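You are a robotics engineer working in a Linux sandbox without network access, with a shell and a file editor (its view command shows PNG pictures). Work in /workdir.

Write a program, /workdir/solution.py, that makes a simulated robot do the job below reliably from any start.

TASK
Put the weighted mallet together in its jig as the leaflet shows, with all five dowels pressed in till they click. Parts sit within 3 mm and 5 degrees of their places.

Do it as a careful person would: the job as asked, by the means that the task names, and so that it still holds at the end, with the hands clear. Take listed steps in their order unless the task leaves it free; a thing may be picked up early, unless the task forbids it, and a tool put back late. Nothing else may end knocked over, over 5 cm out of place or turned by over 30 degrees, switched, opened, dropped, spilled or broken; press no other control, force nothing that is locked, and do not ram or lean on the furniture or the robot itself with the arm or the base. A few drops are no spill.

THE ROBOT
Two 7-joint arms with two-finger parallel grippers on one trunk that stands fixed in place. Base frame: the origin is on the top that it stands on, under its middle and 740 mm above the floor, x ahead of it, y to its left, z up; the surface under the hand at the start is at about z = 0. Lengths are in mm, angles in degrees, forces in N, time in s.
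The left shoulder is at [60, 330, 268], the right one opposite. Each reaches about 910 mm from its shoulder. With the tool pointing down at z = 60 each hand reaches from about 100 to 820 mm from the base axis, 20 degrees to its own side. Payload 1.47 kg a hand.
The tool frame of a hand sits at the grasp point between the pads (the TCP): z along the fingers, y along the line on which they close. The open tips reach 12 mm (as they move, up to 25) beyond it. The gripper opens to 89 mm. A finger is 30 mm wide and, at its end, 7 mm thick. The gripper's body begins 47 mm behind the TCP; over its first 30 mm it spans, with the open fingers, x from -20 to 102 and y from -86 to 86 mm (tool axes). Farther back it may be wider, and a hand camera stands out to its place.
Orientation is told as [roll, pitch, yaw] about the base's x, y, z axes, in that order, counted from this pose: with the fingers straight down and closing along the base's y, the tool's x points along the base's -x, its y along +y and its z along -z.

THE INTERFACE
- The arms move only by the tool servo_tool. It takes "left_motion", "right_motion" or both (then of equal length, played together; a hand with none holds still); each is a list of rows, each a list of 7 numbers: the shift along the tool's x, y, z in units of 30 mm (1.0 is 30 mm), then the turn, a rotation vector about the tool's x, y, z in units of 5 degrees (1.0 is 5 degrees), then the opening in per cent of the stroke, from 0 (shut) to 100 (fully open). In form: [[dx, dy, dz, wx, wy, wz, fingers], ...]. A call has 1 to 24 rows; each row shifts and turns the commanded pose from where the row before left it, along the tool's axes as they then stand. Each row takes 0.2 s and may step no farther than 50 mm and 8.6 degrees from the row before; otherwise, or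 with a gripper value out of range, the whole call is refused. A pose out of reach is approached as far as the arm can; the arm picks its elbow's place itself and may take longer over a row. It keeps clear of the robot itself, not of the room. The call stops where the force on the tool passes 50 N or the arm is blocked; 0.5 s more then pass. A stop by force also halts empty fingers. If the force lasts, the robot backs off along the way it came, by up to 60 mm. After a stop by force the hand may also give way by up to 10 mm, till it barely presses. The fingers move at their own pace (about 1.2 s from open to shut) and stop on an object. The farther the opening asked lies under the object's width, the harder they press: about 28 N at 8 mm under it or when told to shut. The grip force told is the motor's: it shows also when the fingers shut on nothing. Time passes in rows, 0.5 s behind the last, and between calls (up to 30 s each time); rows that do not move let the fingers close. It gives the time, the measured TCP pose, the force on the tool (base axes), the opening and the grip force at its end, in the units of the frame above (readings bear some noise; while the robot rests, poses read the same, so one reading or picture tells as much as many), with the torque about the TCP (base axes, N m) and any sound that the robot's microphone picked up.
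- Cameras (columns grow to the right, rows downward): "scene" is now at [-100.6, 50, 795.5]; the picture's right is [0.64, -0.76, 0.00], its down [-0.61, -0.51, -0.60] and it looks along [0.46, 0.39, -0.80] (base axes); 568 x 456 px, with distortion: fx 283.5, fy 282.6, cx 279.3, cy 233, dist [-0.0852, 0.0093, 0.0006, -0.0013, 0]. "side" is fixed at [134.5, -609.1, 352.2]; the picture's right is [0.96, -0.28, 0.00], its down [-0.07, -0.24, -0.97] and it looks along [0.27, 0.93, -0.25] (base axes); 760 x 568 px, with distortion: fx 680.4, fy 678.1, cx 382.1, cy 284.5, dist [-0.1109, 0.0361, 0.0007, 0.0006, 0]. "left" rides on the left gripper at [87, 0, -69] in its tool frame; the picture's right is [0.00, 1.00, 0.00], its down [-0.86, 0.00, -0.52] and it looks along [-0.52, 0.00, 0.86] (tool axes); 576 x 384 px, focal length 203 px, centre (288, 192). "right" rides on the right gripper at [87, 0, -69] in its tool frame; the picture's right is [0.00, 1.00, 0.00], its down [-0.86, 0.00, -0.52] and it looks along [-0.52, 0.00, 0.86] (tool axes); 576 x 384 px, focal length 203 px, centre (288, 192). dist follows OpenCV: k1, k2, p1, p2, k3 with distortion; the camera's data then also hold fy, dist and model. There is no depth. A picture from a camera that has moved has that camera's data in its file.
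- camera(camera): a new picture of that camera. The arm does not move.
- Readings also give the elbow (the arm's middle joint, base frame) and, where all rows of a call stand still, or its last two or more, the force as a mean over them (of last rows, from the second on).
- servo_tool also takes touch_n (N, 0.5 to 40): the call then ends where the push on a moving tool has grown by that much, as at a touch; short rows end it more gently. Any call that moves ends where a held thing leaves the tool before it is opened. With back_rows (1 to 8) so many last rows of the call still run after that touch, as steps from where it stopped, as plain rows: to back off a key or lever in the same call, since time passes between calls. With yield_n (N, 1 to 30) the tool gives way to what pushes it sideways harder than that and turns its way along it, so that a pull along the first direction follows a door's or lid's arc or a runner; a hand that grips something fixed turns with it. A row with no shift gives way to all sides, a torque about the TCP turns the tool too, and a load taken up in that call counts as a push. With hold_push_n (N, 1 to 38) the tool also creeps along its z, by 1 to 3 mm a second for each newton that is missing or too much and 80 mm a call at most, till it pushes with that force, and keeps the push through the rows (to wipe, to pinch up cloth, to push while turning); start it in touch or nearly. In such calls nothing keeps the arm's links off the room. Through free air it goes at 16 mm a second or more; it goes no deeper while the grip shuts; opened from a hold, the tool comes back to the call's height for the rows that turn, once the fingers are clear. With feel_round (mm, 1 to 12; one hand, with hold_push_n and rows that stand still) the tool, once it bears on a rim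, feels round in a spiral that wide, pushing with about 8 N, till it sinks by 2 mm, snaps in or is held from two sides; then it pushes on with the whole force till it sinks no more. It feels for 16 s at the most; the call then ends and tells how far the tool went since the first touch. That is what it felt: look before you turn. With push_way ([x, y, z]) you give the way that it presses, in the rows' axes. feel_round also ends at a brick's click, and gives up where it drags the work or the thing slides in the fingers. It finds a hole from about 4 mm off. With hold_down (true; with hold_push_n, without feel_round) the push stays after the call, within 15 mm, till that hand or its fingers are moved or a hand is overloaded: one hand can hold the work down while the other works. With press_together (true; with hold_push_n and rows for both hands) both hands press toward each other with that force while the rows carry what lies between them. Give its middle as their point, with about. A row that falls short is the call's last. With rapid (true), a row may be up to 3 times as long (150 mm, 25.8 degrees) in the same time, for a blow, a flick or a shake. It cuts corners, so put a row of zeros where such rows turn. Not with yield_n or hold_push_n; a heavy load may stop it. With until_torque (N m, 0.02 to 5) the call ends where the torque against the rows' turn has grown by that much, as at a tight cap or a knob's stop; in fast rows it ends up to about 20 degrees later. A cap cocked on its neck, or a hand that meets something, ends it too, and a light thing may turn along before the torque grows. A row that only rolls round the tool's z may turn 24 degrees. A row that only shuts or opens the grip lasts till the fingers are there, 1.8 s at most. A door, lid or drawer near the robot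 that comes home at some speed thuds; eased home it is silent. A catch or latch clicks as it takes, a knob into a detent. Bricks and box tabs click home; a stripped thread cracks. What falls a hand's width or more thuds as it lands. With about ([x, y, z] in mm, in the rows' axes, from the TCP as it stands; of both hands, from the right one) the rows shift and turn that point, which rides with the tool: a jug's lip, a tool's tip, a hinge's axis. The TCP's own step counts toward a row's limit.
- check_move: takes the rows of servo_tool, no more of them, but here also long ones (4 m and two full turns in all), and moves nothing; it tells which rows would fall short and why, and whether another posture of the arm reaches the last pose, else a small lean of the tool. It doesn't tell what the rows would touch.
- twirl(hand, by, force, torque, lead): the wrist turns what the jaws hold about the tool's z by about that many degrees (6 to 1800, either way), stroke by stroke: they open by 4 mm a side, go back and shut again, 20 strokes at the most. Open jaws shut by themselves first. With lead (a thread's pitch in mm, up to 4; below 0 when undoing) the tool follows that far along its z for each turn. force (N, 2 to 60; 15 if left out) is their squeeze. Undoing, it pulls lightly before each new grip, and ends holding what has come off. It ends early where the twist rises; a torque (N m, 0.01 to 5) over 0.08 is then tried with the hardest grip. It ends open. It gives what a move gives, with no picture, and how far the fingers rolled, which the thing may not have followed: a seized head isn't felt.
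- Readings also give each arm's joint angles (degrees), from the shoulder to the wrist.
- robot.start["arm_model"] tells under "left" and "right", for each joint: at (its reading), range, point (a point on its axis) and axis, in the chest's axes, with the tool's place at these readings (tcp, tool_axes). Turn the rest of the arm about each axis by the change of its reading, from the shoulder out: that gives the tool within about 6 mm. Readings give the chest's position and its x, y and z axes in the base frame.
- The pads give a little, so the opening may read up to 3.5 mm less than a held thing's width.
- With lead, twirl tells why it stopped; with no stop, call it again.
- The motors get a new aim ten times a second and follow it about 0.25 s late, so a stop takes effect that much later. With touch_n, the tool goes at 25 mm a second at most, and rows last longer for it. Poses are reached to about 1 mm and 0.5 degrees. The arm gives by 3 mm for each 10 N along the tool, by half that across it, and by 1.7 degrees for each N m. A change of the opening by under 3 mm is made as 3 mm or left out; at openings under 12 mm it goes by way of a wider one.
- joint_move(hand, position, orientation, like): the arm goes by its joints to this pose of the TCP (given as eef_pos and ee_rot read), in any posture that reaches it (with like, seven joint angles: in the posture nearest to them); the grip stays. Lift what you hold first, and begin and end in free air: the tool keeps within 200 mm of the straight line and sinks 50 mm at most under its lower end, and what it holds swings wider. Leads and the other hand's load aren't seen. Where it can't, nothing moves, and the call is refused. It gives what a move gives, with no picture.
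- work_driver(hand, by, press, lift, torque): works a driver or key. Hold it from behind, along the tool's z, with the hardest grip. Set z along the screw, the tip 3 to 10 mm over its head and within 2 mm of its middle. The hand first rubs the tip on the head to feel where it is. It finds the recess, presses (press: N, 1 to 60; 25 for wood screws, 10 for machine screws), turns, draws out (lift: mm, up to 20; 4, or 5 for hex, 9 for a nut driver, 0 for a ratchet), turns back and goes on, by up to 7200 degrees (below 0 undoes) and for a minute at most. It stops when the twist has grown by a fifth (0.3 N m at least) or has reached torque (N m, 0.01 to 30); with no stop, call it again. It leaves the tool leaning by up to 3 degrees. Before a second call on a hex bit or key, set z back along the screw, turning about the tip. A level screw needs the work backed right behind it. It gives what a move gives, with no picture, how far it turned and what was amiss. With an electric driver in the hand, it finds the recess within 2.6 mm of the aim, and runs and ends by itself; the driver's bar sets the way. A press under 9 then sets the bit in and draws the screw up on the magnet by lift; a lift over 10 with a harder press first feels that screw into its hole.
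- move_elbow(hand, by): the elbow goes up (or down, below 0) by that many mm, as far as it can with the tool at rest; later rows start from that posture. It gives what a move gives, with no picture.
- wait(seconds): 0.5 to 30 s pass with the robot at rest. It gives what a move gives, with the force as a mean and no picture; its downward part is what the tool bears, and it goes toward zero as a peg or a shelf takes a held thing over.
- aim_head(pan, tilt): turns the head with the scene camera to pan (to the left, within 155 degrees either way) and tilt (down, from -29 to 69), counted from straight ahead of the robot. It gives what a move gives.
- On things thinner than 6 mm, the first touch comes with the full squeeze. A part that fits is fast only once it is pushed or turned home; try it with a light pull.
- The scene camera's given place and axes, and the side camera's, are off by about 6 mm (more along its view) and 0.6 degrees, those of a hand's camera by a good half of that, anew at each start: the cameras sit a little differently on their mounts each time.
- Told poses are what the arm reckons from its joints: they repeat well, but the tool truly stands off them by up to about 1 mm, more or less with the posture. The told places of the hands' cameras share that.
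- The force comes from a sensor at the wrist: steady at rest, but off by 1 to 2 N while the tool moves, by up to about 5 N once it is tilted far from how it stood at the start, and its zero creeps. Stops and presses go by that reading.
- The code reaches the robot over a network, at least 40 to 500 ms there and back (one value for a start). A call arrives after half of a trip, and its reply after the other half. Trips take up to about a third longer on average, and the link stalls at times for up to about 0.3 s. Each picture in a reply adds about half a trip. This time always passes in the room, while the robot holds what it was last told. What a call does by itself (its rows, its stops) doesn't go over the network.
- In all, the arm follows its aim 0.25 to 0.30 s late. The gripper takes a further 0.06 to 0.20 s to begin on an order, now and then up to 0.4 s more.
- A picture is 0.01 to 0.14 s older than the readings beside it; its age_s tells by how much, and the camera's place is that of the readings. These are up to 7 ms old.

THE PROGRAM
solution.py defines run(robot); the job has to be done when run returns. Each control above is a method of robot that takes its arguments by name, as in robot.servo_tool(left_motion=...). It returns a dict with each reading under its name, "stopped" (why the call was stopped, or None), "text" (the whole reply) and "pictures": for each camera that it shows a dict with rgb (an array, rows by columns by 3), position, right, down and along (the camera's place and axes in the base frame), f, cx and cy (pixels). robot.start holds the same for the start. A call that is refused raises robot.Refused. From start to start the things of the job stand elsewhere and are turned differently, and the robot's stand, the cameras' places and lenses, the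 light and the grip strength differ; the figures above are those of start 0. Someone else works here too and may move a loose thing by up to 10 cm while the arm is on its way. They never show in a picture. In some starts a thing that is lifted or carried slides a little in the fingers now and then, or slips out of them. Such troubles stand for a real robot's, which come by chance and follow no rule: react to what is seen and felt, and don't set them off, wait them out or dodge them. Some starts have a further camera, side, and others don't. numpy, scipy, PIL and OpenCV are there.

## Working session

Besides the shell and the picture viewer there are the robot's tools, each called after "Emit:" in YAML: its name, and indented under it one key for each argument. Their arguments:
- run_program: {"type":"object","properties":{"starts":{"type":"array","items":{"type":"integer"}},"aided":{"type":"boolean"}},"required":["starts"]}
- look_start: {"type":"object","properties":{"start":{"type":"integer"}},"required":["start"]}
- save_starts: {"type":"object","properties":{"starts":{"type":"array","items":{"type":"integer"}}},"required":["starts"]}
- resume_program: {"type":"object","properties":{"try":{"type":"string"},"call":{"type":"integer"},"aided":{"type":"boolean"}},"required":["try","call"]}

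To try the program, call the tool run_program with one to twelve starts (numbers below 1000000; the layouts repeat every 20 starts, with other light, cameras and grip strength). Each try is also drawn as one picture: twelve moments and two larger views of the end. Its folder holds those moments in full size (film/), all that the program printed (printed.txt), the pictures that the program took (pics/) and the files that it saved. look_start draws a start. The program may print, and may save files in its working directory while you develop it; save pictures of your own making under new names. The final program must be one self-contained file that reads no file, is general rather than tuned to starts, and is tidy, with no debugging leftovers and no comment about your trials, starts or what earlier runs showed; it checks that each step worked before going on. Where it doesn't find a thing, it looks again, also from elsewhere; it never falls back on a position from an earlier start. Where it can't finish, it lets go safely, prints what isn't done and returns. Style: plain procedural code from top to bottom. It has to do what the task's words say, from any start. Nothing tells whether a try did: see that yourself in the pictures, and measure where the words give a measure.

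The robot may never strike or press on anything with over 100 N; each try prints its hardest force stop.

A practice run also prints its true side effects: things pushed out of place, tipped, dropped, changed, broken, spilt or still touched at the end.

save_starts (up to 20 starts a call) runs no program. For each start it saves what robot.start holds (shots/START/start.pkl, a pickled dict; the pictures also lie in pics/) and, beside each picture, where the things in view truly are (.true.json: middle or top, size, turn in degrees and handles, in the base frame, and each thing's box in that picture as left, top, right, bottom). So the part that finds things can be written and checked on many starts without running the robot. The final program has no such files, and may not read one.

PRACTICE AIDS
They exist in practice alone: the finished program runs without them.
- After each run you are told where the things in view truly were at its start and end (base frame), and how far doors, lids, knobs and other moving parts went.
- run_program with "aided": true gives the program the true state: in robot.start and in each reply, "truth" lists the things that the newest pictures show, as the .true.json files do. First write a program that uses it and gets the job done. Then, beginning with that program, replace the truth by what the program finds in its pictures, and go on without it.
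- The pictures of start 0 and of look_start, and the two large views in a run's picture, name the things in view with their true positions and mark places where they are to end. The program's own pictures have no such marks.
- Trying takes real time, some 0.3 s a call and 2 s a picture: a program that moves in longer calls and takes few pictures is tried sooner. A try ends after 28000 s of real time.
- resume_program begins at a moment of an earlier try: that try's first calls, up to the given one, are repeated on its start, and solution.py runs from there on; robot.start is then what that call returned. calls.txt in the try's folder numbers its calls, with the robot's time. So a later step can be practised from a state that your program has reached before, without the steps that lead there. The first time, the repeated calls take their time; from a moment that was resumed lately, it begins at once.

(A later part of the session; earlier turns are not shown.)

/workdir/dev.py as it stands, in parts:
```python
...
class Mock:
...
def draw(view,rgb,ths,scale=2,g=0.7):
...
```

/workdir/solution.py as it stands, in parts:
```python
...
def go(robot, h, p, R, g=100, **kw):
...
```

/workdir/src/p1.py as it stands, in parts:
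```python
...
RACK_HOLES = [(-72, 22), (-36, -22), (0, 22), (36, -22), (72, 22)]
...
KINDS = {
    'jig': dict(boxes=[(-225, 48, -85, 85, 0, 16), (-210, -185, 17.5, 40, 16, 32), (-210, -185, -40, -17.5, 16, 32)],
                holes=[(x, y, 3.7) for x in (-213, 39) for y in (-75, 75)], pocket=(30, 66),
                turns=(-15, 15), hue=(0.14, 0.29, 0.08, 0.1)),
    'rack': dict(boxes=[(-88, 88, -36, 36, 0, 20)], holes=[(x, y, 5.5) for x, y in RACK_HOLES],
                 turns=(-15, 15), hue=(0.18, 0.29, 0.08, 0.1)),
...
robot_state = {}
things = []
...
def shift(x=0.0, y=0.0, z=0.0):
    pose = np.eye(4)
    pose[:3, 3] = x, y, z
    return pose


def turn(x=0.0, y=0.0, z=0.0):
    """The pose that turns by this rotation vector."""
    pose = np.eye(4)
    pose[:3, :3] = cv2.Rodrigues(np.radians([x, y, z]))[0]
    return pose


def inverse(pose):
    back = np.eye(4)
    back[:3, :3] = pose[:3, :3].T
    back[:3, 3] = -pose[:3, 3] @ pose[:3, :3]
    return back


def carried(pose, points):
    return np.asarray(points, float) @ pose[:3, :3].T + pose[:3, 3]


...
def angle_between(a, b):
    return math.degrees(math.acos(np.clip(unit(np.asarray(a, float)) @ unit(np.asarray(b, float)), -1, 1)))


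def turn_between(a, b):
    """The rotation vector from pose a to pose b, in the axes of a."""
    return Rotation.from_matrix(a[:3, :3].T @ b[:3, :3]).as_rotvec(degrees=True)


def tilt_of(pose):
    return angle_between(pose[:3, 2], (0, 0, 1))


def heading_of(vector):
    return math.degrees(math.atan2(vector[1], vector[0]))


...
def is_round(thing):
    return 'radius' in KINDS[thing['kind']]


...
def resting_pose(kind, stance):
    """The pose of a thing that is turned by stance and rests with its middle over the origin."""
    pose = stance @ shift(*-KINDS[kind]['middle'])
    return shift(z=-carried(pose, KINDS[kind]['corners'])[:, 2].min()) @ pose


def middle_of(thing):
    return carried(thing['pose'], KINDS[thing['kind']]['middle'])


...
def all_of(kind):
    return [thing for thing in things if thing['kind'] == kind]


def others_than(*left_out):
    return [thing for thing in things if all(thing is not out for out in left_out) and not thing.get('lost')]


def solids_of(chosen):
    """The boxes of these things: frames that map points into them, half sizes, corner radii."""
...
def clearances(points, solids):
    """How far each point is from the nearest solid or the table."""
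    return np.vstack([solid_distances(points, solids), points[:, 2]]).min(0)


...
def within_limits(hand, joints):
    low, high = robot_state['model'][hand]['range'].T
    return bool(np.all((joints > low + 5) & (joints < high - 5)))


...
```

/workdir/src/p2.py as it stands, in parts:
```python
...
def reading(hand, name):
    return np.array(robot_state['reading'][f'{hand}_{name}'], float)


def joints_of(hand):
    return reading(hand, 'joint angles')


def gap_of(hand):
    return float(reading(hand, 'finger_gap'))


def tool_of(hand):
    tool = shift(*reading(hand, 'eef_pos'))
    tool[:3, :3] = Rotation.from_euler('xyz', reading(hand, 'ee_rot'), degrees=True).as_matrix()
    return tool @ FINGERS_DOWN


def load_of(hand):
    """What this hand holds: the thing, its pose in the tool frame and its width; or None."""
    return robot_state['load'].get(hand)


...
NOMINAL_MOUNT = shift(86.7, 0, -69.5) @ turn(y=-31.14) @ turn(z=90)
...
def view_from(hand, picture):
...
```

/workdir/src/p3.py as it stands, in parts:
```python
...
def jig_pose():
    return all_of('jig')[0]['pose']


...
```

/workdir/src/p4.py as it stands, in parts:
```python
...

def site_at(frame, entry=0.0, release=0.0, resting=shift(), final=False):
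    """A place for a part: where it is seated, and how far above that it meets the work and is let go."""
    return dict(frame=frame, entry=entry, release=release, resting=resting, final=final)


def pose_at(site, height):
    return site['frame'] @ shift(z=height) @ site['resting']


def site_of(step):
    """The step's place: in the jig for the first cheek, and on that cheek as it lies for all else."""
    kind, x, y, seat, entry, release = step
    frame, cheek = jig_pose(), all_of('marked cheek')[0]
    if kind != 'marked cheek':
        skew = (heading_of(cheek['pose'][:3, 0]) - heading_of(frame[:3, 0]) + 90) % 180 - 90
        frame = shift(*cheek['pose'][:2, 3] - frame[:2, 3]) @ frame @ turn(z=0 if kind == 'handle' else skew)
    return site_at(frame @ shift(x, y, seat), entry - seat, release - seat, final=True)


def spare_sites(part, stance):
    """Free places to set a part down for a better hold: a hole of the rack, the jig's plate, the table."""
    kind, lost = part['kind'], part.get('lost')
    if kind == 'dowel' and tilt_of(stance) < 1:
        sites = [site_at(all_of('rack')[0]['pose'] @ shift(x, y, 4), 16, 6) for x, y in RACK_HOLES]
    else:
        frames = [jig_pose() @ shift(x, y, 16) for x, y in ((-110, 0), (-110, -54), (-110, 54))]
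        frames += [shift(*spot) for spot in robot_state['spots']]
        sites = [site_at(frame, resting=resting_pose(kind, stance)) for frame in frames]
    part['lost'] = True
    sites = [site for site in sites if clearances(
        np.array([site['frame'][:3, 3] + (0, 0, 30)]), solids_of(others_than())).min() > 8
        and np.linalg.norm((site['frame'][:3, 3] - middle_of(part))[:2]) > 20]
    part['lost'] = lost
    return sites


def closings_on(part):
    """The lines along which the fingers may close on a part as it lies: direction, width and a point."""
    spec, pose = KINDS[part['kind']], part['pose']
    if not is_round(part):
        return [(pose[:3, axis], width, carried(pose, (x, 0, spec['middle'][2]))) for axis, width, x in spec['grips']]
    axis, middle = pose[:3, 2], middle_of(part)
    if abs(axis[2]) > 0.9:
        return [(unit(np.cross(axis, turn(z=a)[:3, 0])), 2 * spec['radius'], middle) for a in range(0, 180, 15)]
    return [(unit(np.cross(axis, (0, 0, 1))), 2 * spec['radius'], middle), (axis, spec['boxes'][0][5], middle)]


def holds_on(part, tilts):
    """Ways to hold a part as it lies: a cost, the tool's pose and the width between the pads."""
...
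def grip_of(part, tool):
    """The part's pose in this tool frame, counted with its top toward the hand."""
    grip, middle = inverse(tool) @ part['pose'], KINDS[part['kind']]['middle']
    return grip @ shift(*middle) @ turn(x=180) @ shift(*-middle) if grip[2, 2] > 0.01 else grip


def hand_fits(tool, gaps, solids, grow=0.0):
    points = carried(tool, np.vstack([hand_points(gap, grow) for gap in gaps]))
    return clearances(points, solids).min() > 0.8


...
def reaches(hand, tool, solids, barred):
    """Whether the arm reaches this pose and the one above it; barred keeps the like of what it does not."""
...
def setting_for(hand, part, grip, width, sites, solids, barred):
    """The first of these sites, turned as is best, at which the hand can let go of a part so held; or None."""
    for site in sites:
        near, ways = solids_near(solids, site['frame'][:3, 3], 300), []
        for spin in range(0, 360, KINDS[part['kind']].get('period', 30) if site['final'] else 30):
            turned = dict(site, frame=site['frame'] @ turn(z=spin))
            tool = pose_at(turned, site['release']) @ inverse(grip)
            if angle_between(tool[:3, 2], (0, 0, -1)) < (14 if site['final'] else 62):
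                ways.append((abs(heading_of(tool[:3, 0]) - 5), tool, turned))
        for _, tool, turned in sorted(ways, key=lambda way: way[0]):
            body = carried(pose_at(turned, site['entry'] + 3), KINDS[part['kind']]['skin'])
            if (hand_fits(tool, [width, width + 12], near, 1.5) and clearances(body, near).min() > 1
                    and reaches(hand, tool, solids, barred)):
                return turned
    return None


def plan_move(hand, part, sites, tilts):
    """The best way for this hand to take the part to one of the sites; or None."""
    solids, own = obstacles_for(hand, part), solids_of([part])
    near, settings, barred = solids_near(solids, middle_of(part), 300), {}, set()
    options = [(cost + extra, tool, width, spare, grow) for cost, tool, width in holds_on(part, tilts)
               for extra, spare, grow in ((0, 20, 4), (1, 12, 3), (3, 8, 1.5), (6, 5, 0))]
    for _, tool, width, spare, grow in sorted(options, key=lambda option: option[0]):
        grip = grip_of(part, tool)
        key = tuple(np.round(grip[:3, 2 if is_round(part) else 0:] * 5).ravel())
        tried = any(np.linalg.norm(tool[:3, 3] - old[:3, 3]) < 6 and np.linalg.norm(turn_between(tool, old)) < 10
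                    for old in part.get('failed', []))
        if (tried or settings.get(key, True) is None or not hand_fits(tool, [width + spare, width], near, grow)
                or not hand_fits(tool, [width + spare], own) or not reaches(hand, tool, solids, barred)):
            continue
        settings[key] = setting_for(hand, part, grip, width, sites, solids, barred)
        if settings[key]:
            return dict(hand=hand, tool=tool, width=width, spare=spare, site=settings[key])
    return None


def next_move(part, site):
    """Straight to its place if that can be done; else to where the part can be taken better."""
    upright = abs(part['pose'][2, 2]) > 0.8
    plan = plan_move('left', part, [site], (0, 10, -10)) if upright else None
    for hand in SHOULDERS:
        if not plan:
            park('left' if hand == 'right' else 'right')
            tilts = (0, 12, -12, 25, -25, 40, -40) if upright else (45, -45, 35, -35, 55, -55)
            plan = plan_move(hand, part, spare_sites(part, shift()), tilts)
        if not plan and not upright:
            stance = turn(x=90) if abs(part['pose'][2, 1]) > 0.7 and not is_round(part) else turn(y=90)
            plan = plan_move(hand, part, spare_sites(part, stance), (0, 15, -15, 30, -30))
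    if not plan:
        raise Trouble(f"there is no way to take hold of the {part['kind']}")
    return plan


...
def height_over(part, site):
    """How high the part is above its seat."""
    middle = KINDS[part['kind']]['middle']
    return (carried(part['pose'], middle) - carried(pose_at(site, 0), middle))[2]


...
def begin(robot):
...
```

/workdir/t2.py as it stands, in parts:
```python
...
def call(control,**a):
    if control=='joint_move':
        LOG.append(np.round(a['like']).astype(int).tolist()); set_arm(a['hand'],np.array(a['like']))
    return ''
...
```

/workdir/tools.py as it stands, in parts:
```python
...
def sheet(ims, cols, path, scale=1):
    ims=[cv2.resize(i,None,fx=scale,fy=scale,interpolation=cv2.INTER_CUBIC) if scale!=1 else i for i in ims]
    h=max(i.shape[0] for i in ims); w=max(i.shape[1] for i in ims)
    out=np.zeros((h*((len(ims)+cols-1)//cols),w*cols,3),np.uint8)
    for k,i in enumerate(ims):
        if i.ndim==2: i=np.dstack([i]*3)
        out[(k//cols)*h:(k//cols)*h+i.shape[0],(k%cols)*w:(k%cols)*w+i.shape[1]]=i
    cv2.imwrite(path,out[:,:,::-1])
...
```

```bash
cd /workdir; python - <<'E'
p=open('src/p1.py').read()
p=p.replace("(joints > low + 5) & (joints < high - 5)","(joints > low + 2.5) & (joints < high - 2.5)")
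open('src/p1.py','w').write(p)
p=open('src/p4.py').read()
a=p.index("def site_at"); b=p.index("def pose_at")
p=p[:a]+'''def site_at(frame, spins, entry=0.0, release=0.0, resting=shift(), final=False):
    """A place for a part: its seat, the turns it may take, and how high above that it meets the work and is let go."""
    return dict(frame=frame, spins=spins, entry=entry, release=release, resting=resting, final=final)


'''+p[b:]
p=p.replace("return site_at(frame @ shift(x, y, seat), entry - seat, release - seat, final=True)",
"""spins = range(0, 360, KINDS[kind].get('period', 15))
    return site_at(frame @ shift(x, y, seat), spins, entry - seat, release - seat, final=True)""")
a=p.index("def spare_sites"); b=p.index("def closings_on")
p=p[:a]+'''def spare_sites(part, stance, goal=None):
    """Free places to set a part down: in the rack, on the jig's plate, where other parts have lain.

    With a goal, only those from which the left hand can take the part on to it.
    """
    kind, spins = part['kind'], range(0, 360, 45)
    if kind == 'dowel' and tilt_of(stance) < 1:
        sites = [site_at(all_of('rack')[0]['pose'] @ shift(x, y, 4), range(0, 360, 15), 16, 6) for x, y in RACK_HOLES]
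    else:
        frames = [jig_pose() @ shift(-110, y, 16) for y in (0, -54, 54)] + [shift(*spot) for spot in robot_state['spots']]
        sites = [site_at(frame, spins, resting=resting_pose(kind, stance)) for frame in frames]
    solids = solids_of(others_than())
    sites = [site for site in sites if clearances(carried(site['frame'], [(0, 0, 22)]), solids).min() > 5]
    for site in sites if goal else []:
        period = KINDS[kind].get('period', 1)
        onward = {spin: plan_move('left', dict(kind=kind, pose=site['frame'] @ turn(z=spin) @ site['resting']), [goal], (0,))
                  for spin in {spin % period for spin in site['spins']}}
        site['spins'] = [spin for spin in site['spins'] if onward[spin % period]]
    return sites


'''+p[b:]
p=p.replace("for spin in range(0, 360, KINDS[part['kind']].get('period', 30) if site['final'] else 30):","for spin in site['spins']:")
p=p.replace("plan = plan_move(hand, part, spare_sites(part, shift()), tilts)","plan = plan_move(hand, part, spare_sites(part, shift(), site), tilts)")
a=p.index("    options = [(cost + extra"); b=p.index("def next_move")
p=p[:a]+'''    holds = [hold for hold in holds_on(part, tilts) if not any(
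        np.linalg.norm(hold[1][:3, 3] - old[:3, 3]) < 6 and np.linalg.norm(turn_between(hold[1], old)) < 10
        for old in part.get('failed', []))]
    options = [(hold[0] + extra, number, spare, grow) for number, hold in enumerate(holds)
               for extra, spare, grow in ((0, 20, 4), (1, 12, 3), (3, 8, 1.5), (6, 5, 0))]
    ruled_out = set()
    for _, number, spare, grow in sorted(options):
        _, tool, width = holds[number]
        if number in ruled_out:
            continue
        ruled_out.add(number)
        grip = grip_of(part, tool)
        key = tuple(np.round(grip[:3, 2 if is_round(part) else 0:] * 5).ravel())
        if settings.get(key, True) is None or not hand_fits(tool, [width + 5], near):
            continue
        if not hand_fits(tool, [width + spare, width], near, grow) or not hand_fits(tool, [width + spare], own):
            ruled_out.remove(number)
        elif reaches(hand, tool, solids, barred):
            settings[key] = setting_for(hand, part, grip, width, sites, solids, barred)
            if settings[key]:
                return dict(hand=hand, tool=tool, width=width, spare=spare, site=settings[key])
    return None


'''+p[b:]
open('src/p4.py','w').write(p)
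E
cat > src/tail.py <<'E'


# ======== dev only
import pickle, copy, time as _time
DEV = dict(n=0, t0=_time.time())
TRUE_NAMES = {'marked cheek': ('marked cheek', -90), 'red cheek': ('red cheek', -90), 'handle': ('mallet handle', 90), 'block': ('core block', 90), 'weight': ('brass weight', 0), 'dowel': ('dowel', 0)}
def r1(v, n=1): return np.round(np.asarray(v, float), n).tolist()
def desc(t):
    m = middle_of(t); s = f"{t['kind']} {r1(m)} yaw {heading_of(t['pose'][:3, 0]):.1f} tilt {tilt_of(t['pose']):.1f}"
    tr = DEV.get('truth')
    if tr and t['kind'] in TRUE_NAMES:
        name, d = TRUE_NAMES[t['kind']]
        c = [i for i in tr if i['name'] == name]
        if c:
            i = min(c, key=lambda i: np.linalg.norm(m - i['centre']))
            s += f" | err {r1(m - i['centre'])}" + ('' if is_round(t) else f" dyaw {(heading_of(t['pose'][:3, 0]) - i['yaw'] - d + 90) % 180 - 90:.1f}") + f" ttilt {i['tilt']}"
    return s
def now(): return f"[{robot_state['reading'].get('time_s', 0):.0f}s]"
def wrap(name, after=None, before=None):
    f = globals()[name]
    def g(*a, **k):
        if before: before(*a, **k)
        r = f(*a, **k)
        if after: after(r, *a, **k)
        return r
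    globals()[name] = g
def dev_look(hand):
    call('wait', seconds=0.5)
    r = robot_state['robot'].camera(camera=hand)
    DEV['truth'] = r.get('truth'); DEV['n'] += 1
    pic = r['pictures'][hand]
    import inspect as _i
    tag = [f.function for f in _i.stack()[1:6] if f.function not in ('g', '<listcomp>')][:3]
    load = load_of(hand)
    pickle.dump(dict(pic=pic, hand=hand, reading={k: v for k, v in robot_state['reading'].items() if k not in ('pictures', 'text', 'truth')}, things=copy.deepcopy(things), held=None if not load else ([i for i, t in enumerate(things) if t is load['thing']][0], load['grip'], load['width']), mount=robot_state['mount'], grey=robot_state['grey'], truth=DEV['truth'], tag=tag), open(f"v{DEV['n']:03d}.pkl", 'wb'))
    print(f"    look {DEV['n']} {tag[0]} {now()}")
    return view_from(hand, pic)
look = dev_look
def after_call(r, control, **k):
    h = k.get('hand') or ('right' if 'right_motion' in k else 'left'); R = robot_state['reading']
    if control == 'joint_move':
        dj = np.abs(joints_of(h) - k['like']).max()
        if dj > 6 or r or abs(k['like'][4]) > 60: print(f"    jm {h} {r1(k['position'], 0)} like {r1(k['like'], 0)} got {r1(joints_of(h), 0)} {r}")
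    elif control == 'servo_tool' and (r or R.get('heard') or DEV.get('loud')):
        print(f"    servo {r1(reading(h, 'eef_pos'))} aim {r1(robot_state['aim'][h][:3, 3])} F {r1(reading(h, 'contact_force'))} gap {gap_of(h)} {R.get('heard', '')} {'FEEL ' if 'feel_round' in k else ''}{(r or '').split(';')[0][:70]}")
wrap('call', after_call)
def after_survey(r):
    print('survey', now(), 'mount', r1((inverse(NOMINAL_MOUNT) @ robot_state['mount']['left'])[:3, 3]), r1(turn_between(NOMINAL_MOUNT, robot_state['mount']['left']), 2))
    for t in things[3:]:
        if t['kind'] != 'dowel': print('  ', desc(t) if 'hue' in KINDS[t['kind']] and not t.get('fixed') else (t['kind'], r1(t['pose'][:3, 3]), round(heading_of(t['pose'][:3, 0]), 2)), 'LOST' if t.get('lost') else '')
wrap('survey', after_survey)
_best_of = best_of
def best_of(finds):
    DEV['scores'] = r1(sorted([f[0] for f in finds], reverse=True)[:3], 2)
    if not robot_state['calibrated'] or len(all_of('weight')) < 2: print('   scores', DEV['scores'])
    return _best_of(finds)
wrap('do_step', before=lambda step: print('STEP', step[:3], now(), f"real {_time.time() - DEV['t0']:.0f}"))
wrap('confirm', lambda r, part, view: print('  confirm', r, DEV['scores'], desc(part)))
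def before_pick(part, plan, view):
    g = inverse(part['pose']) @ plan['tool']
    print(f"  pick {plan['hand']} {'final' if plan['site']['final'] else 'spare ' + str(r1(plan['site']['frame'][:3, 3], 0))} head {heading_of(plan['tool'][:3, 0]):.0f} tilt {angle_between(plan['tool'][:3, 2], (0, 0, -1)):.0f} w {plan['width']}+{plan['spare']} tcp {r1(g[:3, 3])}")
wrap('pick_up', before=before_pick)
def before_grip(view): DEV['g'] = load_of(view['hand'])['grip']
def after_grip(r, view):
    l = load_of(view['hand']); m = KINDS[l['thing']['kind']]['middle']
    print(f"  grip {r:.2f} d {r1(carried(l['grip'], m) - carried(DEV['g'], m))} rot {r1(DEV['g'][:3, :3] @ turn_between(DEV['g'], l['grip']))} reg {r1(view['tool'][:3, 3] - tool_of(view['hand'])[:3, 3])}", desc(l['thing']))
wrap('measure_grip', after_grip, before_grip)
wrap('lower_into', lambda r, hand, site: print(f"  lowered {r} height {height_over(load_of(hand)['thing'], site):.1f} (release {site['release']}, entry {site['entry']})"))
def before_push(*a): DEV['loud'] = DEV.get('push loud')
def after_push(r, hand, lowest, force, rest): DEV['loud'] = False; print(f"  pushed to {force} N: tcp z {tool_of(hand)[2, 3]:.1f} clicks {robot_state['clicks']}")
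wrap('push_down', after_push, before_push)
wrap('press', lambda r, part, force: print(f'  pressed {force}: top {r:.1f}'))
_score_of = score_of
def score_of(thing, views):
    s = _score_of(thing, views); DEV.setdefault('all', []).append(s); return s
def before_inspect(*a): DEV['all'] = []
wrap('inspect', lambda r, part, site: print('  inspect', r if r is None else round(r, 1), r1(DEV['all'], 2), 'off', r1(middle_of(part) - carried(pose_at(site, 0), KINDS[part['kind']]['middle'])), desc(part)), before_inspect)
wrap('settled', lambda r, kind, pose, views: print(f'  settled {r[0]:.2f} ({len(views)} views)', desc(dict(kind=kind, pose=r[1]))))
wrap('seek', lambda r, part: print('  seek found', desc(part)), lambda part: print('  seek', desc(part)))
_run = run
def run(robot):
    try:
        _run(robot)
    finally:
        print('END', now(), f"real {_time.time() - DEV['t0']:.0f}", 'looks', DEV['n'])
E
cat > mk.sh <<'E'
#!/bin/sh
# mk.sh [extra files]: dev build;  mk.sh final: clean build
cd /workdir
if [ "$1" = final ]; then cat src/p1.py src/p2.py src/p3.py src/p4.py > solution.py; else cat src/p1.py src/p2.py src/p3.py src/p4.py src/tail.py "$@" > solution.py; fi
python -m py_compile solution.py && wc -l solution.py
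E
chmod +x mk.sh; echo "DEV['push loud']=True" > src/x_loud.py; ./mk.sh src/x_loud.py; timeout 300 python -u t2.py 5 18 | cut -c1-220
```

```text
1499 solution.py
layout 5
   park [[-19, -40, 0, 136, 0, 84, 126]]
   views 7 9
   marked cheek left final at [214. 361.  29.] head -54 tilt 10 w 58 spare 20 tcp in part [ 0.   1.1 29.4] put head 90 ways 1 2 [5, -12, 0, 156, 169, -43, 139] t 0.8 2.4
   handle left final at [336. 242.  32.] head -3 tilt 0 w 32 spare 20 tcp in part [-88.    0.   31.6] put head -0 ways 1 1 [0, -24, 20, 163, 12, 40, 6] t 0.1 0.2
   block left spare [330. 242.   0.] at [  97. -188.   30.] head 70 tilt 0 w 48 spare 20 tcp in part [ 0.   0.  29.9] put head -0 ways 2 2 [22, 57, 80, 111, -61, 71, -166] t 12.4 16.2
   block left final at [330. 242.  28.] head 90 tilt 0 w 58 spare 20 tcp in part [ 0.   0.  28.1] put head 90 ways 1 1 [0, -25, 20, 164, 13, 41, 99] t 0.1 0.3
   block left final at [ 537. -185.   30.] head -159 tilt 10 w 58 spare 12 tcp in part [-0.  -1.1 30.4] put head 90 ways 2 2 [50, 53, 0, 60, -11, 64, -105] t 0.2 5.4
   red cheek left final at [449. 375.  26.] head -90 tilt 10 w 58 spare 20 tcp in part [-0.   1.1 26.4] put head 90 ways 2 2 [1, 23, 0, 111, 166, -48, 101] t 0.7 4.6
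layout 18
   park [[19, 6, -5, 115, 87, -8, 69], [1, 23, 0, 111, 166, -48, 101], [12, 1, 11, 129, 101, -6, 104], [30, -1, 0, 141, 15, 36, 108], [-19, -40, 0, 136, 0, 84, 126]]
   views 7 7
   marked cheek left final at [153. 143.  27.] head 78 tilt 0 w 58 spare 20 tcp in part [ 0.   0.  27.1] put head 90 ways 2 1 [6, -13, 50, 150, -164, -39, -59] t 0.2 1.3
   weight left spare [355.  46.  16.] at [ 628. -206.   35.] head -15 tilt 25 w 20 spare 20 tcp in part [-4.1 -1.3 35.1] put head 18 ways 2 1 [46, 58, 0, 57, -18, 45, 42] t 9.5 11.2
   red cheek left final at [450. 375.  26.] head 73 tilt 10 w 58 spare 20 tcp in part [-0.   1.1 26.4] put head 90 ways 2 2 [1, 20, 0, 114, 166, -44, -96] t 0.5 3.8
```

Emit:
run_program:
  starts: [1]
  aided: true

```text
start 1: the program ran to its end; ended at 280 s after 190 calls; force stops 0; side effects: none; picture: runs/006_start1/film.png
truly, at the start (base frame, mm): marked cheek middle [256.0, 422.0, 9.0], turned -132.0 degrees; mallet handle middle [348.0, 282.0, 11.0], turned -91.0 degrees; red cheek middle [411.0, 411.0, 9.0], turned -54.0 degrees; core block middle [209.0, -153.0, 11.0], turned -171.0 degrees; brass weight middle [369.0, -91.0, 11.0], turned 90.0 degrees; core block middle [233.0, 0.0, 11.0], turned 3.0 degrees; brass weight middle [366.0, -155.0, 11.0], turned 89.0 degrees; dowel middle [308.0, 12.0, 31.0], turned -90.0 degrees; dowel middle [344.0, -32.0, 31.0], turned -90.0 degrees; dowel middle [380.0, 12.0, 31.0], turned -90.0 degrees; dowel middle [416.0, -32.0, 31.0], turned -90.0 degrees; dowel middle [452.0, 12.0, 31.0], turned -90.0 degrees; vice screw middle [376.0, -251.0, 18.0], turned -89.0 degrees; leaflet middle [669.0, 73.0, 133.0], turned -87.0 degrees; vice screw middle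 [376.0, -321.0, 18.0], turned -91.0 degrees; vice screw middle [376.0, -386.0, 18.0], turned -88.0 degrees
truly, at the end (base frame, mm): marked cheek middle [465.0, 150.0, 17.0], turned -90.0 degrees; mallet handle middle [348.0, 282.0, 11.0], turned -91.0 degrees; red cheek middle [411.0, 411.0, 9.0], turned -54.0 degrees; core block middle [209.0, -153.0, 11.0], turned -171.0 degrees; brass weight middle [369.0, -91.0, 11.0], turned 90.0 degrees; core block middle [233.0, 0.0, 11.0], turned 3.0 degrees; brass weight middle [366.0, -155.0, 11.0], turned 89.0 degrees; dowel middle [445.0, 191.0, 38.0], turned -78.0 degrees; dowel middle [344.0, -32.0, 31.0], turned -90.0 degrees; dowel middle [380.0, 12.0, 31.0], turned -90.0 degrees; dowel middle [416.0, -32.0, 31.0], turned -90.0 degrees; dowel middle [452.0, 12.0, 31.0], turned -90.0 degrees; vice screw middle [376.0, -386.0, 18.0], turned -88.0 degrees; vice screw middle [376.0, -321.0, 18.0], turned -91.0 degrees; vice screw middle [376.0, -251.0, 18.0], turned -89.0 degrees; padauk socket knob middle [365.0, -732.0, 17.0], turned -68.0 degrees
rr [-141.1, -98.4, -8.1] ttilt 0
    look 30 look_at [215s]
    look 31 look_at [218s]
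    look 32 look_at [222s]
  settled 0.00 (3 views) dowel [236.6, -150.2, 0.1] yaw -70.6 tilt 96.4 | err [-107.4, -118.2, -30.9] ttilt 0
    look 33 look_at [227s]
    look 34 look_at [230s]
    look 35 look_at [234s]
  settled 0.00 (3 views) dowel [227.8, -148.0, 3.0] yaw -74.3 tilt 91.9 | err [-116.2, -116.0, -28.0] ttilt 0
    jm left [186.0, -111.0, 240.0] like [74.0, -2.0, 0.0, 118.0, -0.0, 65.0, -11.0] got [67.0, -2.0, 7.0, 118.0, 0.0, 65.0, -11.0] 
    look 36 look_at [236s]
    look 37 look_at [240s]
    look 38 look_at [244s]
    look 39 look_at [247s]
Trying again, as joint_move was refused: it found no way there; nothing moved.
  seek dowel [255.3, 10.9, 27.0] yaw 0.0 tilt 0.0 | err [-88.7, 42.9, -4.0] ttilt 0
    look 40 look_at [254s]
    look 41 look_at [257s]
    look 42 look_at [261s]
  settled 0.00 (3 views) dowel [229.1, -154.0, 1.7] yaw -58.8 tilt 90.1 | err [-114.9, -122.0, -29.3] ttilt 0
  settled 0.47 (3 views) dowel [259.7, 138.9, 28.0] yaw -93.5 tilt 96.0 | err [-120.3, 126.9, -3.0] ttilt 0
  settled 0.46 (3 views) dowel [228.8, -148.9, 23.4] yaw 98.9 tilt 88.1 | err [-115.2, -116.9, -7.6] ttilt 0
  settled 0.00 (3 views) dowel [320.1, -40.5, 18.8] yaw 0.8 tilt 89.8 | err [-23.9, -8.5, -12.2] ttilt 0
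  settled 0.43 (3 views) dowel [260.1, 142.2, 28.6] yaw -94.1 tilt 93.9 | err [-119.9, 130.2, -2.4] ttilt 0
    look 43 look_at [268s]
    look 44 look_at [272s]
    look 45 look_at [275s]
  settled 0.63 (3 views) dowel [228.3, -151.7, 2.5] yaw 99.8 tilt 88.8 | err [-115.7, -119.7, -28.5] ttilt 0
  seek found dowel [228.3, -151.7, 2.5] yaw 99.8 tilt 88.8 | err [-115.7, -119.7, -28.5] ttilt 0
Trying again, as there is no way to take hold of the dowel.
Trying again, as there is no way to take hold of the dowel.
Trying again, as there is no way to take hold of the dowel.
Trying again, as there is no way to take hold of the dowel.
Trying again, as there is no way to take hold of the dowel.
Trying again, as there is no way to take hold of the dowel.
Trying again, as there is no way to take hold of the dowel.
Trying again, as there is no way to take hold of the dowel.
Trying again, as there is no way to take hold of the dowel.
Trying again, as there is no way to take hold of the dowel.
Giving up, as the dowel could not be put in its place. Not in place: dowel, dowel, dowel, dowel, handle, block, block, weight, weight, red cheek
END [280s] real 142 looks 45
```

```bash
cd /workdir; head -130 runs/006_start1/printed.txt | cut -c1-220
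```

```text
   scores [0.57, 0.4, 0.39]
   scores [0.59, 0.41, 0.4]
    look 1 look_at [16s]
    look 2 look_at [20s]
    look 3 look_at [24s]
    jm left [186.0, -111.0, 240.0] like [74.0, -2.0, 0.0, 118.0, -0.0, 65.0, 74.0] got [64.0, -2.0, 10.0, 118.0, 0.0, 65.0, 74.0] 
    look 4 look_at [29s]
    look 5 look_at [32s]
    look 6 look_at [36s]
    look 7 look_at [40s]
   scores [0.63, 0.0, 0.0]
   scores [0.7, 0.13]
   scores [0.68, 0.48, 0.44]
   scores [0.78, 0.75, 0.0]
   scores [0.75, 0.0]
   scores [0.73, 0.72]
   scores [0.72]
survey [40s] mount [-3.1, 0.2, 0.2] [-0.15, 0.14, 0.05]
   ('jig', [464.5, 150.6, 0.0], 0.37) 
   ('rack', [380.5, -10.3, 0.0], 0.34) 
   ('wall', [0.0, 537.9, 0.0], 0.0) 
   ('leaflet', [577.1, 60.3, 0.0], 3.37) 
   ('leaflet', [584.1, -569.7, 0.0], 0.37) 
   marked cheek [254.1, 421.5, 9.0] yaw 138.1 tilt 0.0 | err [-1.9, -0.5, -0.0] dyaw 0.1 ttilt 0 
   red cheek [409.1, 411.9, 9.0] yaw 36.8 tilt 0.0 | err [-1.9, 0.9, 0.0] dyaw 0.8 ttilt 0 
   handle [347.6, 281.8, 11.0] yaw -0.7 tilt 0.0 | err [-0.4, -0.2, 0.0] dyaw 0.3 ttilt 0 
   block [210.0, -153.5, 11.0] yaw 99.7 tilt 0.0 | err [1.0, -0.5, 0.0] dyaw 0.7 ttilt 0 
   block [233.5, -1.3, 11.0] yaw 93.7 tilt 0.0 | err [0.5, -1.3, 0.0] dyaw 0.7 ttilt 0 
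   weight [369.4, -91.5, 10.5] yaw 0.4 tilt 0.0 | err [0.4, -0.5, -0.5] ttilt 0 
   weight [366.7, -155.5, 10.5] yaw 0.4 tilt 0.0 | err [0.7, -0.5, -0.5] ttilt 0 
STEP ('marked cheek', 0, 0) [40s] real 27
    look 8 line_up_over [54s]
  confirm True [0.83, 0.79, 0.32] marked cheek [255.5, 421.6, 9.0] yaw 138.2 tilt 0.0 | err [-0.5, -0.4, -0.0] dyaw 0.2 ttilt 0
  pick left final head 48 tilt 0 w 58+20 tcp [0.0, 0.0, 27.1]
Trying again, as the marked cheek slipped out of the fingers.
  seek marked cheek [254.8, 421.1, 91.6] yaw 138.1 tilt 0.3 | err [-1.2, -0.9, 82.6] dyaw 0.1 ttilt 0
    look 9 look_at [67s]
    look 10 look_at [70s]
    look 11 look_at [74s]
  settled 0.82 (3 views) marked cheek [255.2, 421.6, 9.2] yaw 138.5 tilt 0.5 | err [0.2, 0.6, 0.2] dyaw 0.5 ttilt 0
  settled 0.00 (3 views) marked cheek [337.9, 260.1, 3.6] yaw 86.8 tilt 5.4 | err [82.9, -160.9, -5.4] dyaw -51.2 ttilt 0
    look 12 look_at [79s]
    look 13 look_at [82s]
    look 14 look_at [85s]
  settled 0.81 (3 views) marked cheek [255.4, 421.4, 9.3] yaw 138.5 tilt 0.4 | err [0.4, 0.4, 0.3] dyaw 0.5 ttilt 0
  seek found marked cheek [255.4, 421.4, 9.3] yaw 138.5 tilt 0.4 | err [0.4, 0.4, 0.3] dyaw 0.5 ttilt 0
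    look 15 line_up_over [89s]
  confirm True [0.83, 0.78, 0.16] marked cheek [255.4, 421.2, 9.3] yaw 138.5 tilt 0.4 | err [0.4, 0.2, 0.3] dyaw 0.5 ttilt 0
  pick left final head 48 tilt 0 w 58+20 tcp [0.0, -0.0, 27.1]
    look 16 aim_at [103s]
  grip 0.71 d [0.1, 0.2, 0.7] rot [-0.1, 0.1, -0.4] reg [-0.2, 0.7, -0.3] marked cheek [464.8, 151.0, 90.1] yaw -179.1 tilt 0.3 | err [-0.2, 0.0, 0.1] dyaw -0.1 ttilt 1
    look 17 aim_at [107s]
  grip 0.61 d [0.1, -0.0, -0.1] rot [-0.0, 0.1, -0.1] reg [-0.2, 0.7, -0.2] marked cheek [464.6, 151.1, 32.5] yaw -179.5 tilt 0.1 | err [-0.4, 0.1, 0.5] dyaw 0.5 ttilt 0
  lowered True height 4.2 (release 4, entry 8)
    look 18 inspect [118s]
  inspect 0.2 [0.79, 0.79, 0.34] off [-0.7, -0.1, 0.2] marked cheek [463.8, 150.4, 17.2] yaw -179.6 tilt 0.1 | err [-0.2, 0.4, 0.2] dyaw 0.4 ttilt 0
STEP ('dowel', -19.5, 41) [118s] real 56
    look 19 line_up_over [121s]
  confirm True [0.42, 0.26, 0.16] dowel [308.3, 11.2, 31.0] yaw 0.3 tilt 0.0 | err [0.3, -0.8, 0.0] ttilt 0
  pick left final head 0 tilt 0 w 10+20 tcp [0.0, 0.0, 58.0]
    look 20 aim_at [133s]
  grip 0.84 d [-0.4, 0.0, 0.4] rot [0.0, -0.7, 0.0] reg [-0.5, 0.5, 0.2] dowel [443.8, 191.8, 108.7] yaw 0.3 tilt 0.8 | err [-0.2, -0.2, 0.7] ttilt 0
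    look 21 aim_at [137s]
  grip 0.80 d [0.1, 0.0, 0.0] rot [0.0, 0.2, -0.0] reg [-0.4, 0.6, -0.0] dowel [443.8, 192.0, 59.9] yaw 0.4 tilt 0.4 | err [-0.2, -0.0, 0.9] ttilt 1
    look 22 aim_at [139s]
  grip 0.79 d [-0.0, 0.0, 0.0] rot [0.0, 0.0, -0.0] reg [-0.7, 0.7, -0.2] dowel [444.0, 190.8, 59.9] yaw 0.4 tilt 0.3 | err [0.0, 0.8, 0.9] ttilt 0
    servo [444.7, 191.3, 79.3] aim [444.1, 190.7, 75.5] F [0.7, 0.2, -1.0] gap 9.9  stopped in row 8 (left hand): the force on the tool changed by as much
    servo [444.6, 191.2, 69.9] aim [444.1, 190.7, 79.3] F [0.4, 0.5, 0.8] gap 9.5 snap FEEL stopped in row 3 (left hand): it sank and bears again, or is held from
  lowered True height -0.5 (release 5, entry 14)
    servo [444.6, 191.1, 69.9] aim [444.6, 191.2, 69.9] F [0.0, 0.5, 0.3] gap 9.5  
  pushed to 11 N: tcp z 69.9 clicks 1
    servo [444.3, 191.3, 91.2] aim [444.0, 191.3, 45.4] F [0.3, 0.1, 0.8] gap 0.0  stopped in row 10 (left hand): the force on the tool changed by as muc
    servo [444.4, 191.0, 91.1] aim [443.9, 191.3, 90.0] F [-0.4, -0.1, 2.6] gap 0.0  
    servo [444.7, 191.3, 91.0] aim [443.5, 191.8, 88.8] F [-0.4, -0.7, 4.2] gap 0.0  
    servo [444.0, 191.2, 90.9] aim [442.3, 191.9, 87.6] F [0.1, 0.0, 5.2] gap 0.0  
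    servo [443.5, 191.5, 90.6] aim [441.8, 192.3, 86.4] F [0.0, -0.5, 6.9] gap 0.0  
    servo [444.2, 191.3, 90.2] aim [441.8, 192.3, 85.2] F [-0.2, -0.2, 8.6] gap 0.0  
    servo [443.9, 191.6, 89.6] aim [441.1, 192.7, 84.0] F [-0.3, -0.2, 9.1] gap 0.0  
    servo [443.5, 191.4, 89.3] aim [440.5, 192.7, 82.8] F [-0.1, -0.2, 11.5] gap 0.0  
    servo [444.3, 191.2, 89.1] aim [440.4, 192.9, 81.6] F [-0.8, -0.1, 13.5] gap 0.0  
    servo [444.1, 191.3, 88.8] aim [439.4, 193.4, 80.4] F [0.0, -0.2, 15.1] gap 0.0  
    servo [443.6, 191.9, 88.9] aim [438.7, 193.8, 79.2] F [-0.1, -0.4, 16.8] gap 0.0  
    servo [443.9, 191.6, 88.8] aim [438.5, 193.5, 78.0] F [-0.4, 0.1, 19.0] gap 0.0  
    servo [443.8, 191.1, 88.8] aim [438.0, 193.5, 76.8] F [0.2, -0.5, 19.9] gap 0.0  
    servo [443.9, 191.0, 88.8] aim [437.6, 194.0, 75.6] F [-0.2, 0.1, 22.0] gap 0.0  
    servo [444.2, 191.3, 88.7] aim [437.1, 194.7, 74.4] F [-0.3, -0.5, 23.3] gap 0.0  
    servo [443.9, 192.2, 88.7] aim [436.2, 195.1, 73.2] F [-0.1, -0.9, 25.0] gap 0.0  
    servo [443.8, 191.9, 88.6] aim [435.6, 194.4, 72.0] F [-0.5, 0.4, 28.5] gap 0.0  
    servo [444.6, 191.4, 89.5] aim [444.3, 191.3, 88.6] F [-0.7, -0.1, 2.2] gap 0.0  
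  pushed to 28 N: tcp z 89.5 clicks 1
  pressed 28: top 65.1
    look 23 inspect [189s]
  inspect -1.2 [0.57, 0.44, 0.46, 0.55, 0.51] off [0.2, 0.2, -1.2] dowel [444.2, 191.5, 37.8] yaw 0.4 tilt 0.0 | err [-0.8, 0.5, -0.2] ttilt 1
STEP ('dowel', -19.5, -41) [189s] real 86
    look 24 line_up_over [192s]
  confirm True [0.33, 0.31, 0.27] dowel [270.2, -23.1, 27.0] yaw 0.0 tilt 0.0 | err [-73.8, 8.9, -4.0] ttilt 0
    look 25 line_up_over [194s]
  confirm True [0.33, 0.3, 0.28] dowel [255.3, 10.9, 27.0] yaw 0.0 tilt 0.0 | err [-88.7, 42.9, -4.0] ttilt 0
    look 26 line_up_over [197s]
  confirm False [0.24, 0.0, 0.0] dowel [255.3, 10.9, 27.0] yaw 0.0 tilt 0.0 | err [-88.7, 42.9, -4.0] ttilt 0
Trying again, as the dowel is not where it was.
  seek dowel [255.3, 10.9, 27.0] yaw 0.0 tilt 0.0 | err [-88.7, 42.9, -4.0] ttilt 0
    look 27 look_at [200s]
    look 28 look_at [204s]
    look 29 look_at [207s]
  settled 0.57 (3 views) dowel [230.3, -147.7, 5.9] yaw -76.9 tilt 94.7 | err [-113.7, -115.7, -25.1] ttilt 0
  settled 0.00 (3 views) dowel [319.9, -40.4, 18.9] yaw 174.6 tilt 90.2 | err [-24.1, -8.4, -12.1] ttilt 0
  settled 0.46 (3 views) dowel [229.0, -148.4, 24.0] yaw 98.9 tilt 88.1 | err [-115.0, -116.4, -7.0] ttilt 0
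  settled 0.41 (3 views) dowel [319.4, 21.3, 19.5] yaw 3.8 tilt 89.7 | err [-24.6, 53.3, -11.5] ttilt 0
  settled 0.34 (3 views) dowel [202.9, -130.4, 22.9] yaw 10.1 tilt 85.9 | err [-141.1, -98.4, -8.1] ttilt 0
    look 30 look_at [215s]
    look 31 look_at [218s]
    look 32 look_at [222s]
  settled 0.00 (3 views) dowel [236.6, -150.2, 0.1] yaw -70.6 tilt 96.4 | err [-107.4, -118.2, -30.9] ttilt 0
    look 33 look_at [227s]
    look 34 look_at [230s]
    look 35 look_at [234s]
  settled 0.00 (3 views) dowel [227.8, -148.0, 3.0] yaw -74.3 tilt 91.9 | err [-116.2, -116.0, -28.0] ttilt 0
    jm left [186.0, -111.0, 240.0] like [74.0, -2.0, 0.0, 118.0, -0.0, 65.0, -11.0] got [67.0, -2.0, 7.0, 118.0, 0.0, 65.0, -11.0] 
    look 36 look_at [236s]
    look 37 look_at [240s]
    look 38 look_at [244s]
    look 39 look_at [247s]
Trying again, as joint_move was refused: it found no way there; nothing moved.
  seek dowel [255.3, 10.9, 27.0] yaw 0.0 tilt 0.0 | err [-88.7, 42.9, -4.0] ttilt 0
    look 40 look_at [254s]
    look 41 look_at [257s]
    look 42 look_at [261s]
  settled 0.00 (3 views) dowel [229.1, -154.0, 1.7] yaw -58.8 tilt 90.1 | err [-114.9, -122.0, -29.3] ttilt 0
  settled 0.47 (3 views) dowel [259.7, 138.9, 28.0] yaw -93.5 tilt 96.0 | err [-120.3, 126.9, -3.0] ttilt 0
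```

```bash
cd /workdir; cat >> dev.py <<'E'
def restore(path):
    """put the state of a saved look back; gives view, record"""
    d=load(path)
    if 'model' not in robot_state: begin(Mock(load('/workdir/shots/0/start.pkl')))
    robot_state['reading']=d['reading']; things[:]=d['things']; robot_state['mount']=dict(d['mount']); robot_state['grey']=d['grey']
    robot_state['load']={}
    if d['held']: robot_state['load'][d['hand']]=dict(thing=things[d['held'][0]],grip=d['held'][1],width=d['held'][2])
    return view_from(d['hand'],d['pic']),d
def show(paths,out='v/a.png',cols=2,crop=None,scale=2,marks=True):
    ims=[]
    for p in paths:
        v,d=restore(p); im=draw(v,d['pic']['rgb'],others_than() if marks else [],scale)
        if crop: im=im[crop[2]*scale:crop[3]*scale,crop[0]*scale:crop[1]*scale]
        im=np.ascontiguousarray(im); cv2.putText(im,p[-8:-4],(5,18),0,0.6,(255,255,0),2); ims.append(im)
    sheet(ims,cols,out)
E
cat > sh.py <<'E'
exec(open('/workdir/dev.py').read())
# sh.py run n,n,n [cols] [crop x0,x1,y0,y1] [scale] [marks]
import glob
a=sys.argv; run=glob.glob(f'runs/{int(a[1]):03d}_*')[0]
show([f'{run}/v{int(n):03d}.pkl' for n in a[2].split(',')],'v/a.png',int(a[3]) if len(a)>3 else 2,tuple(map(int,a[4].split(','))) if len(a)>4 and a[4]!='-' else None,int(a[5]) if len(a)>5 else 1,len(a)<7)
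E
python sh.py 6 19,24,23,22 2 150,426,40,280 3 no
```

```text
(no output)
```

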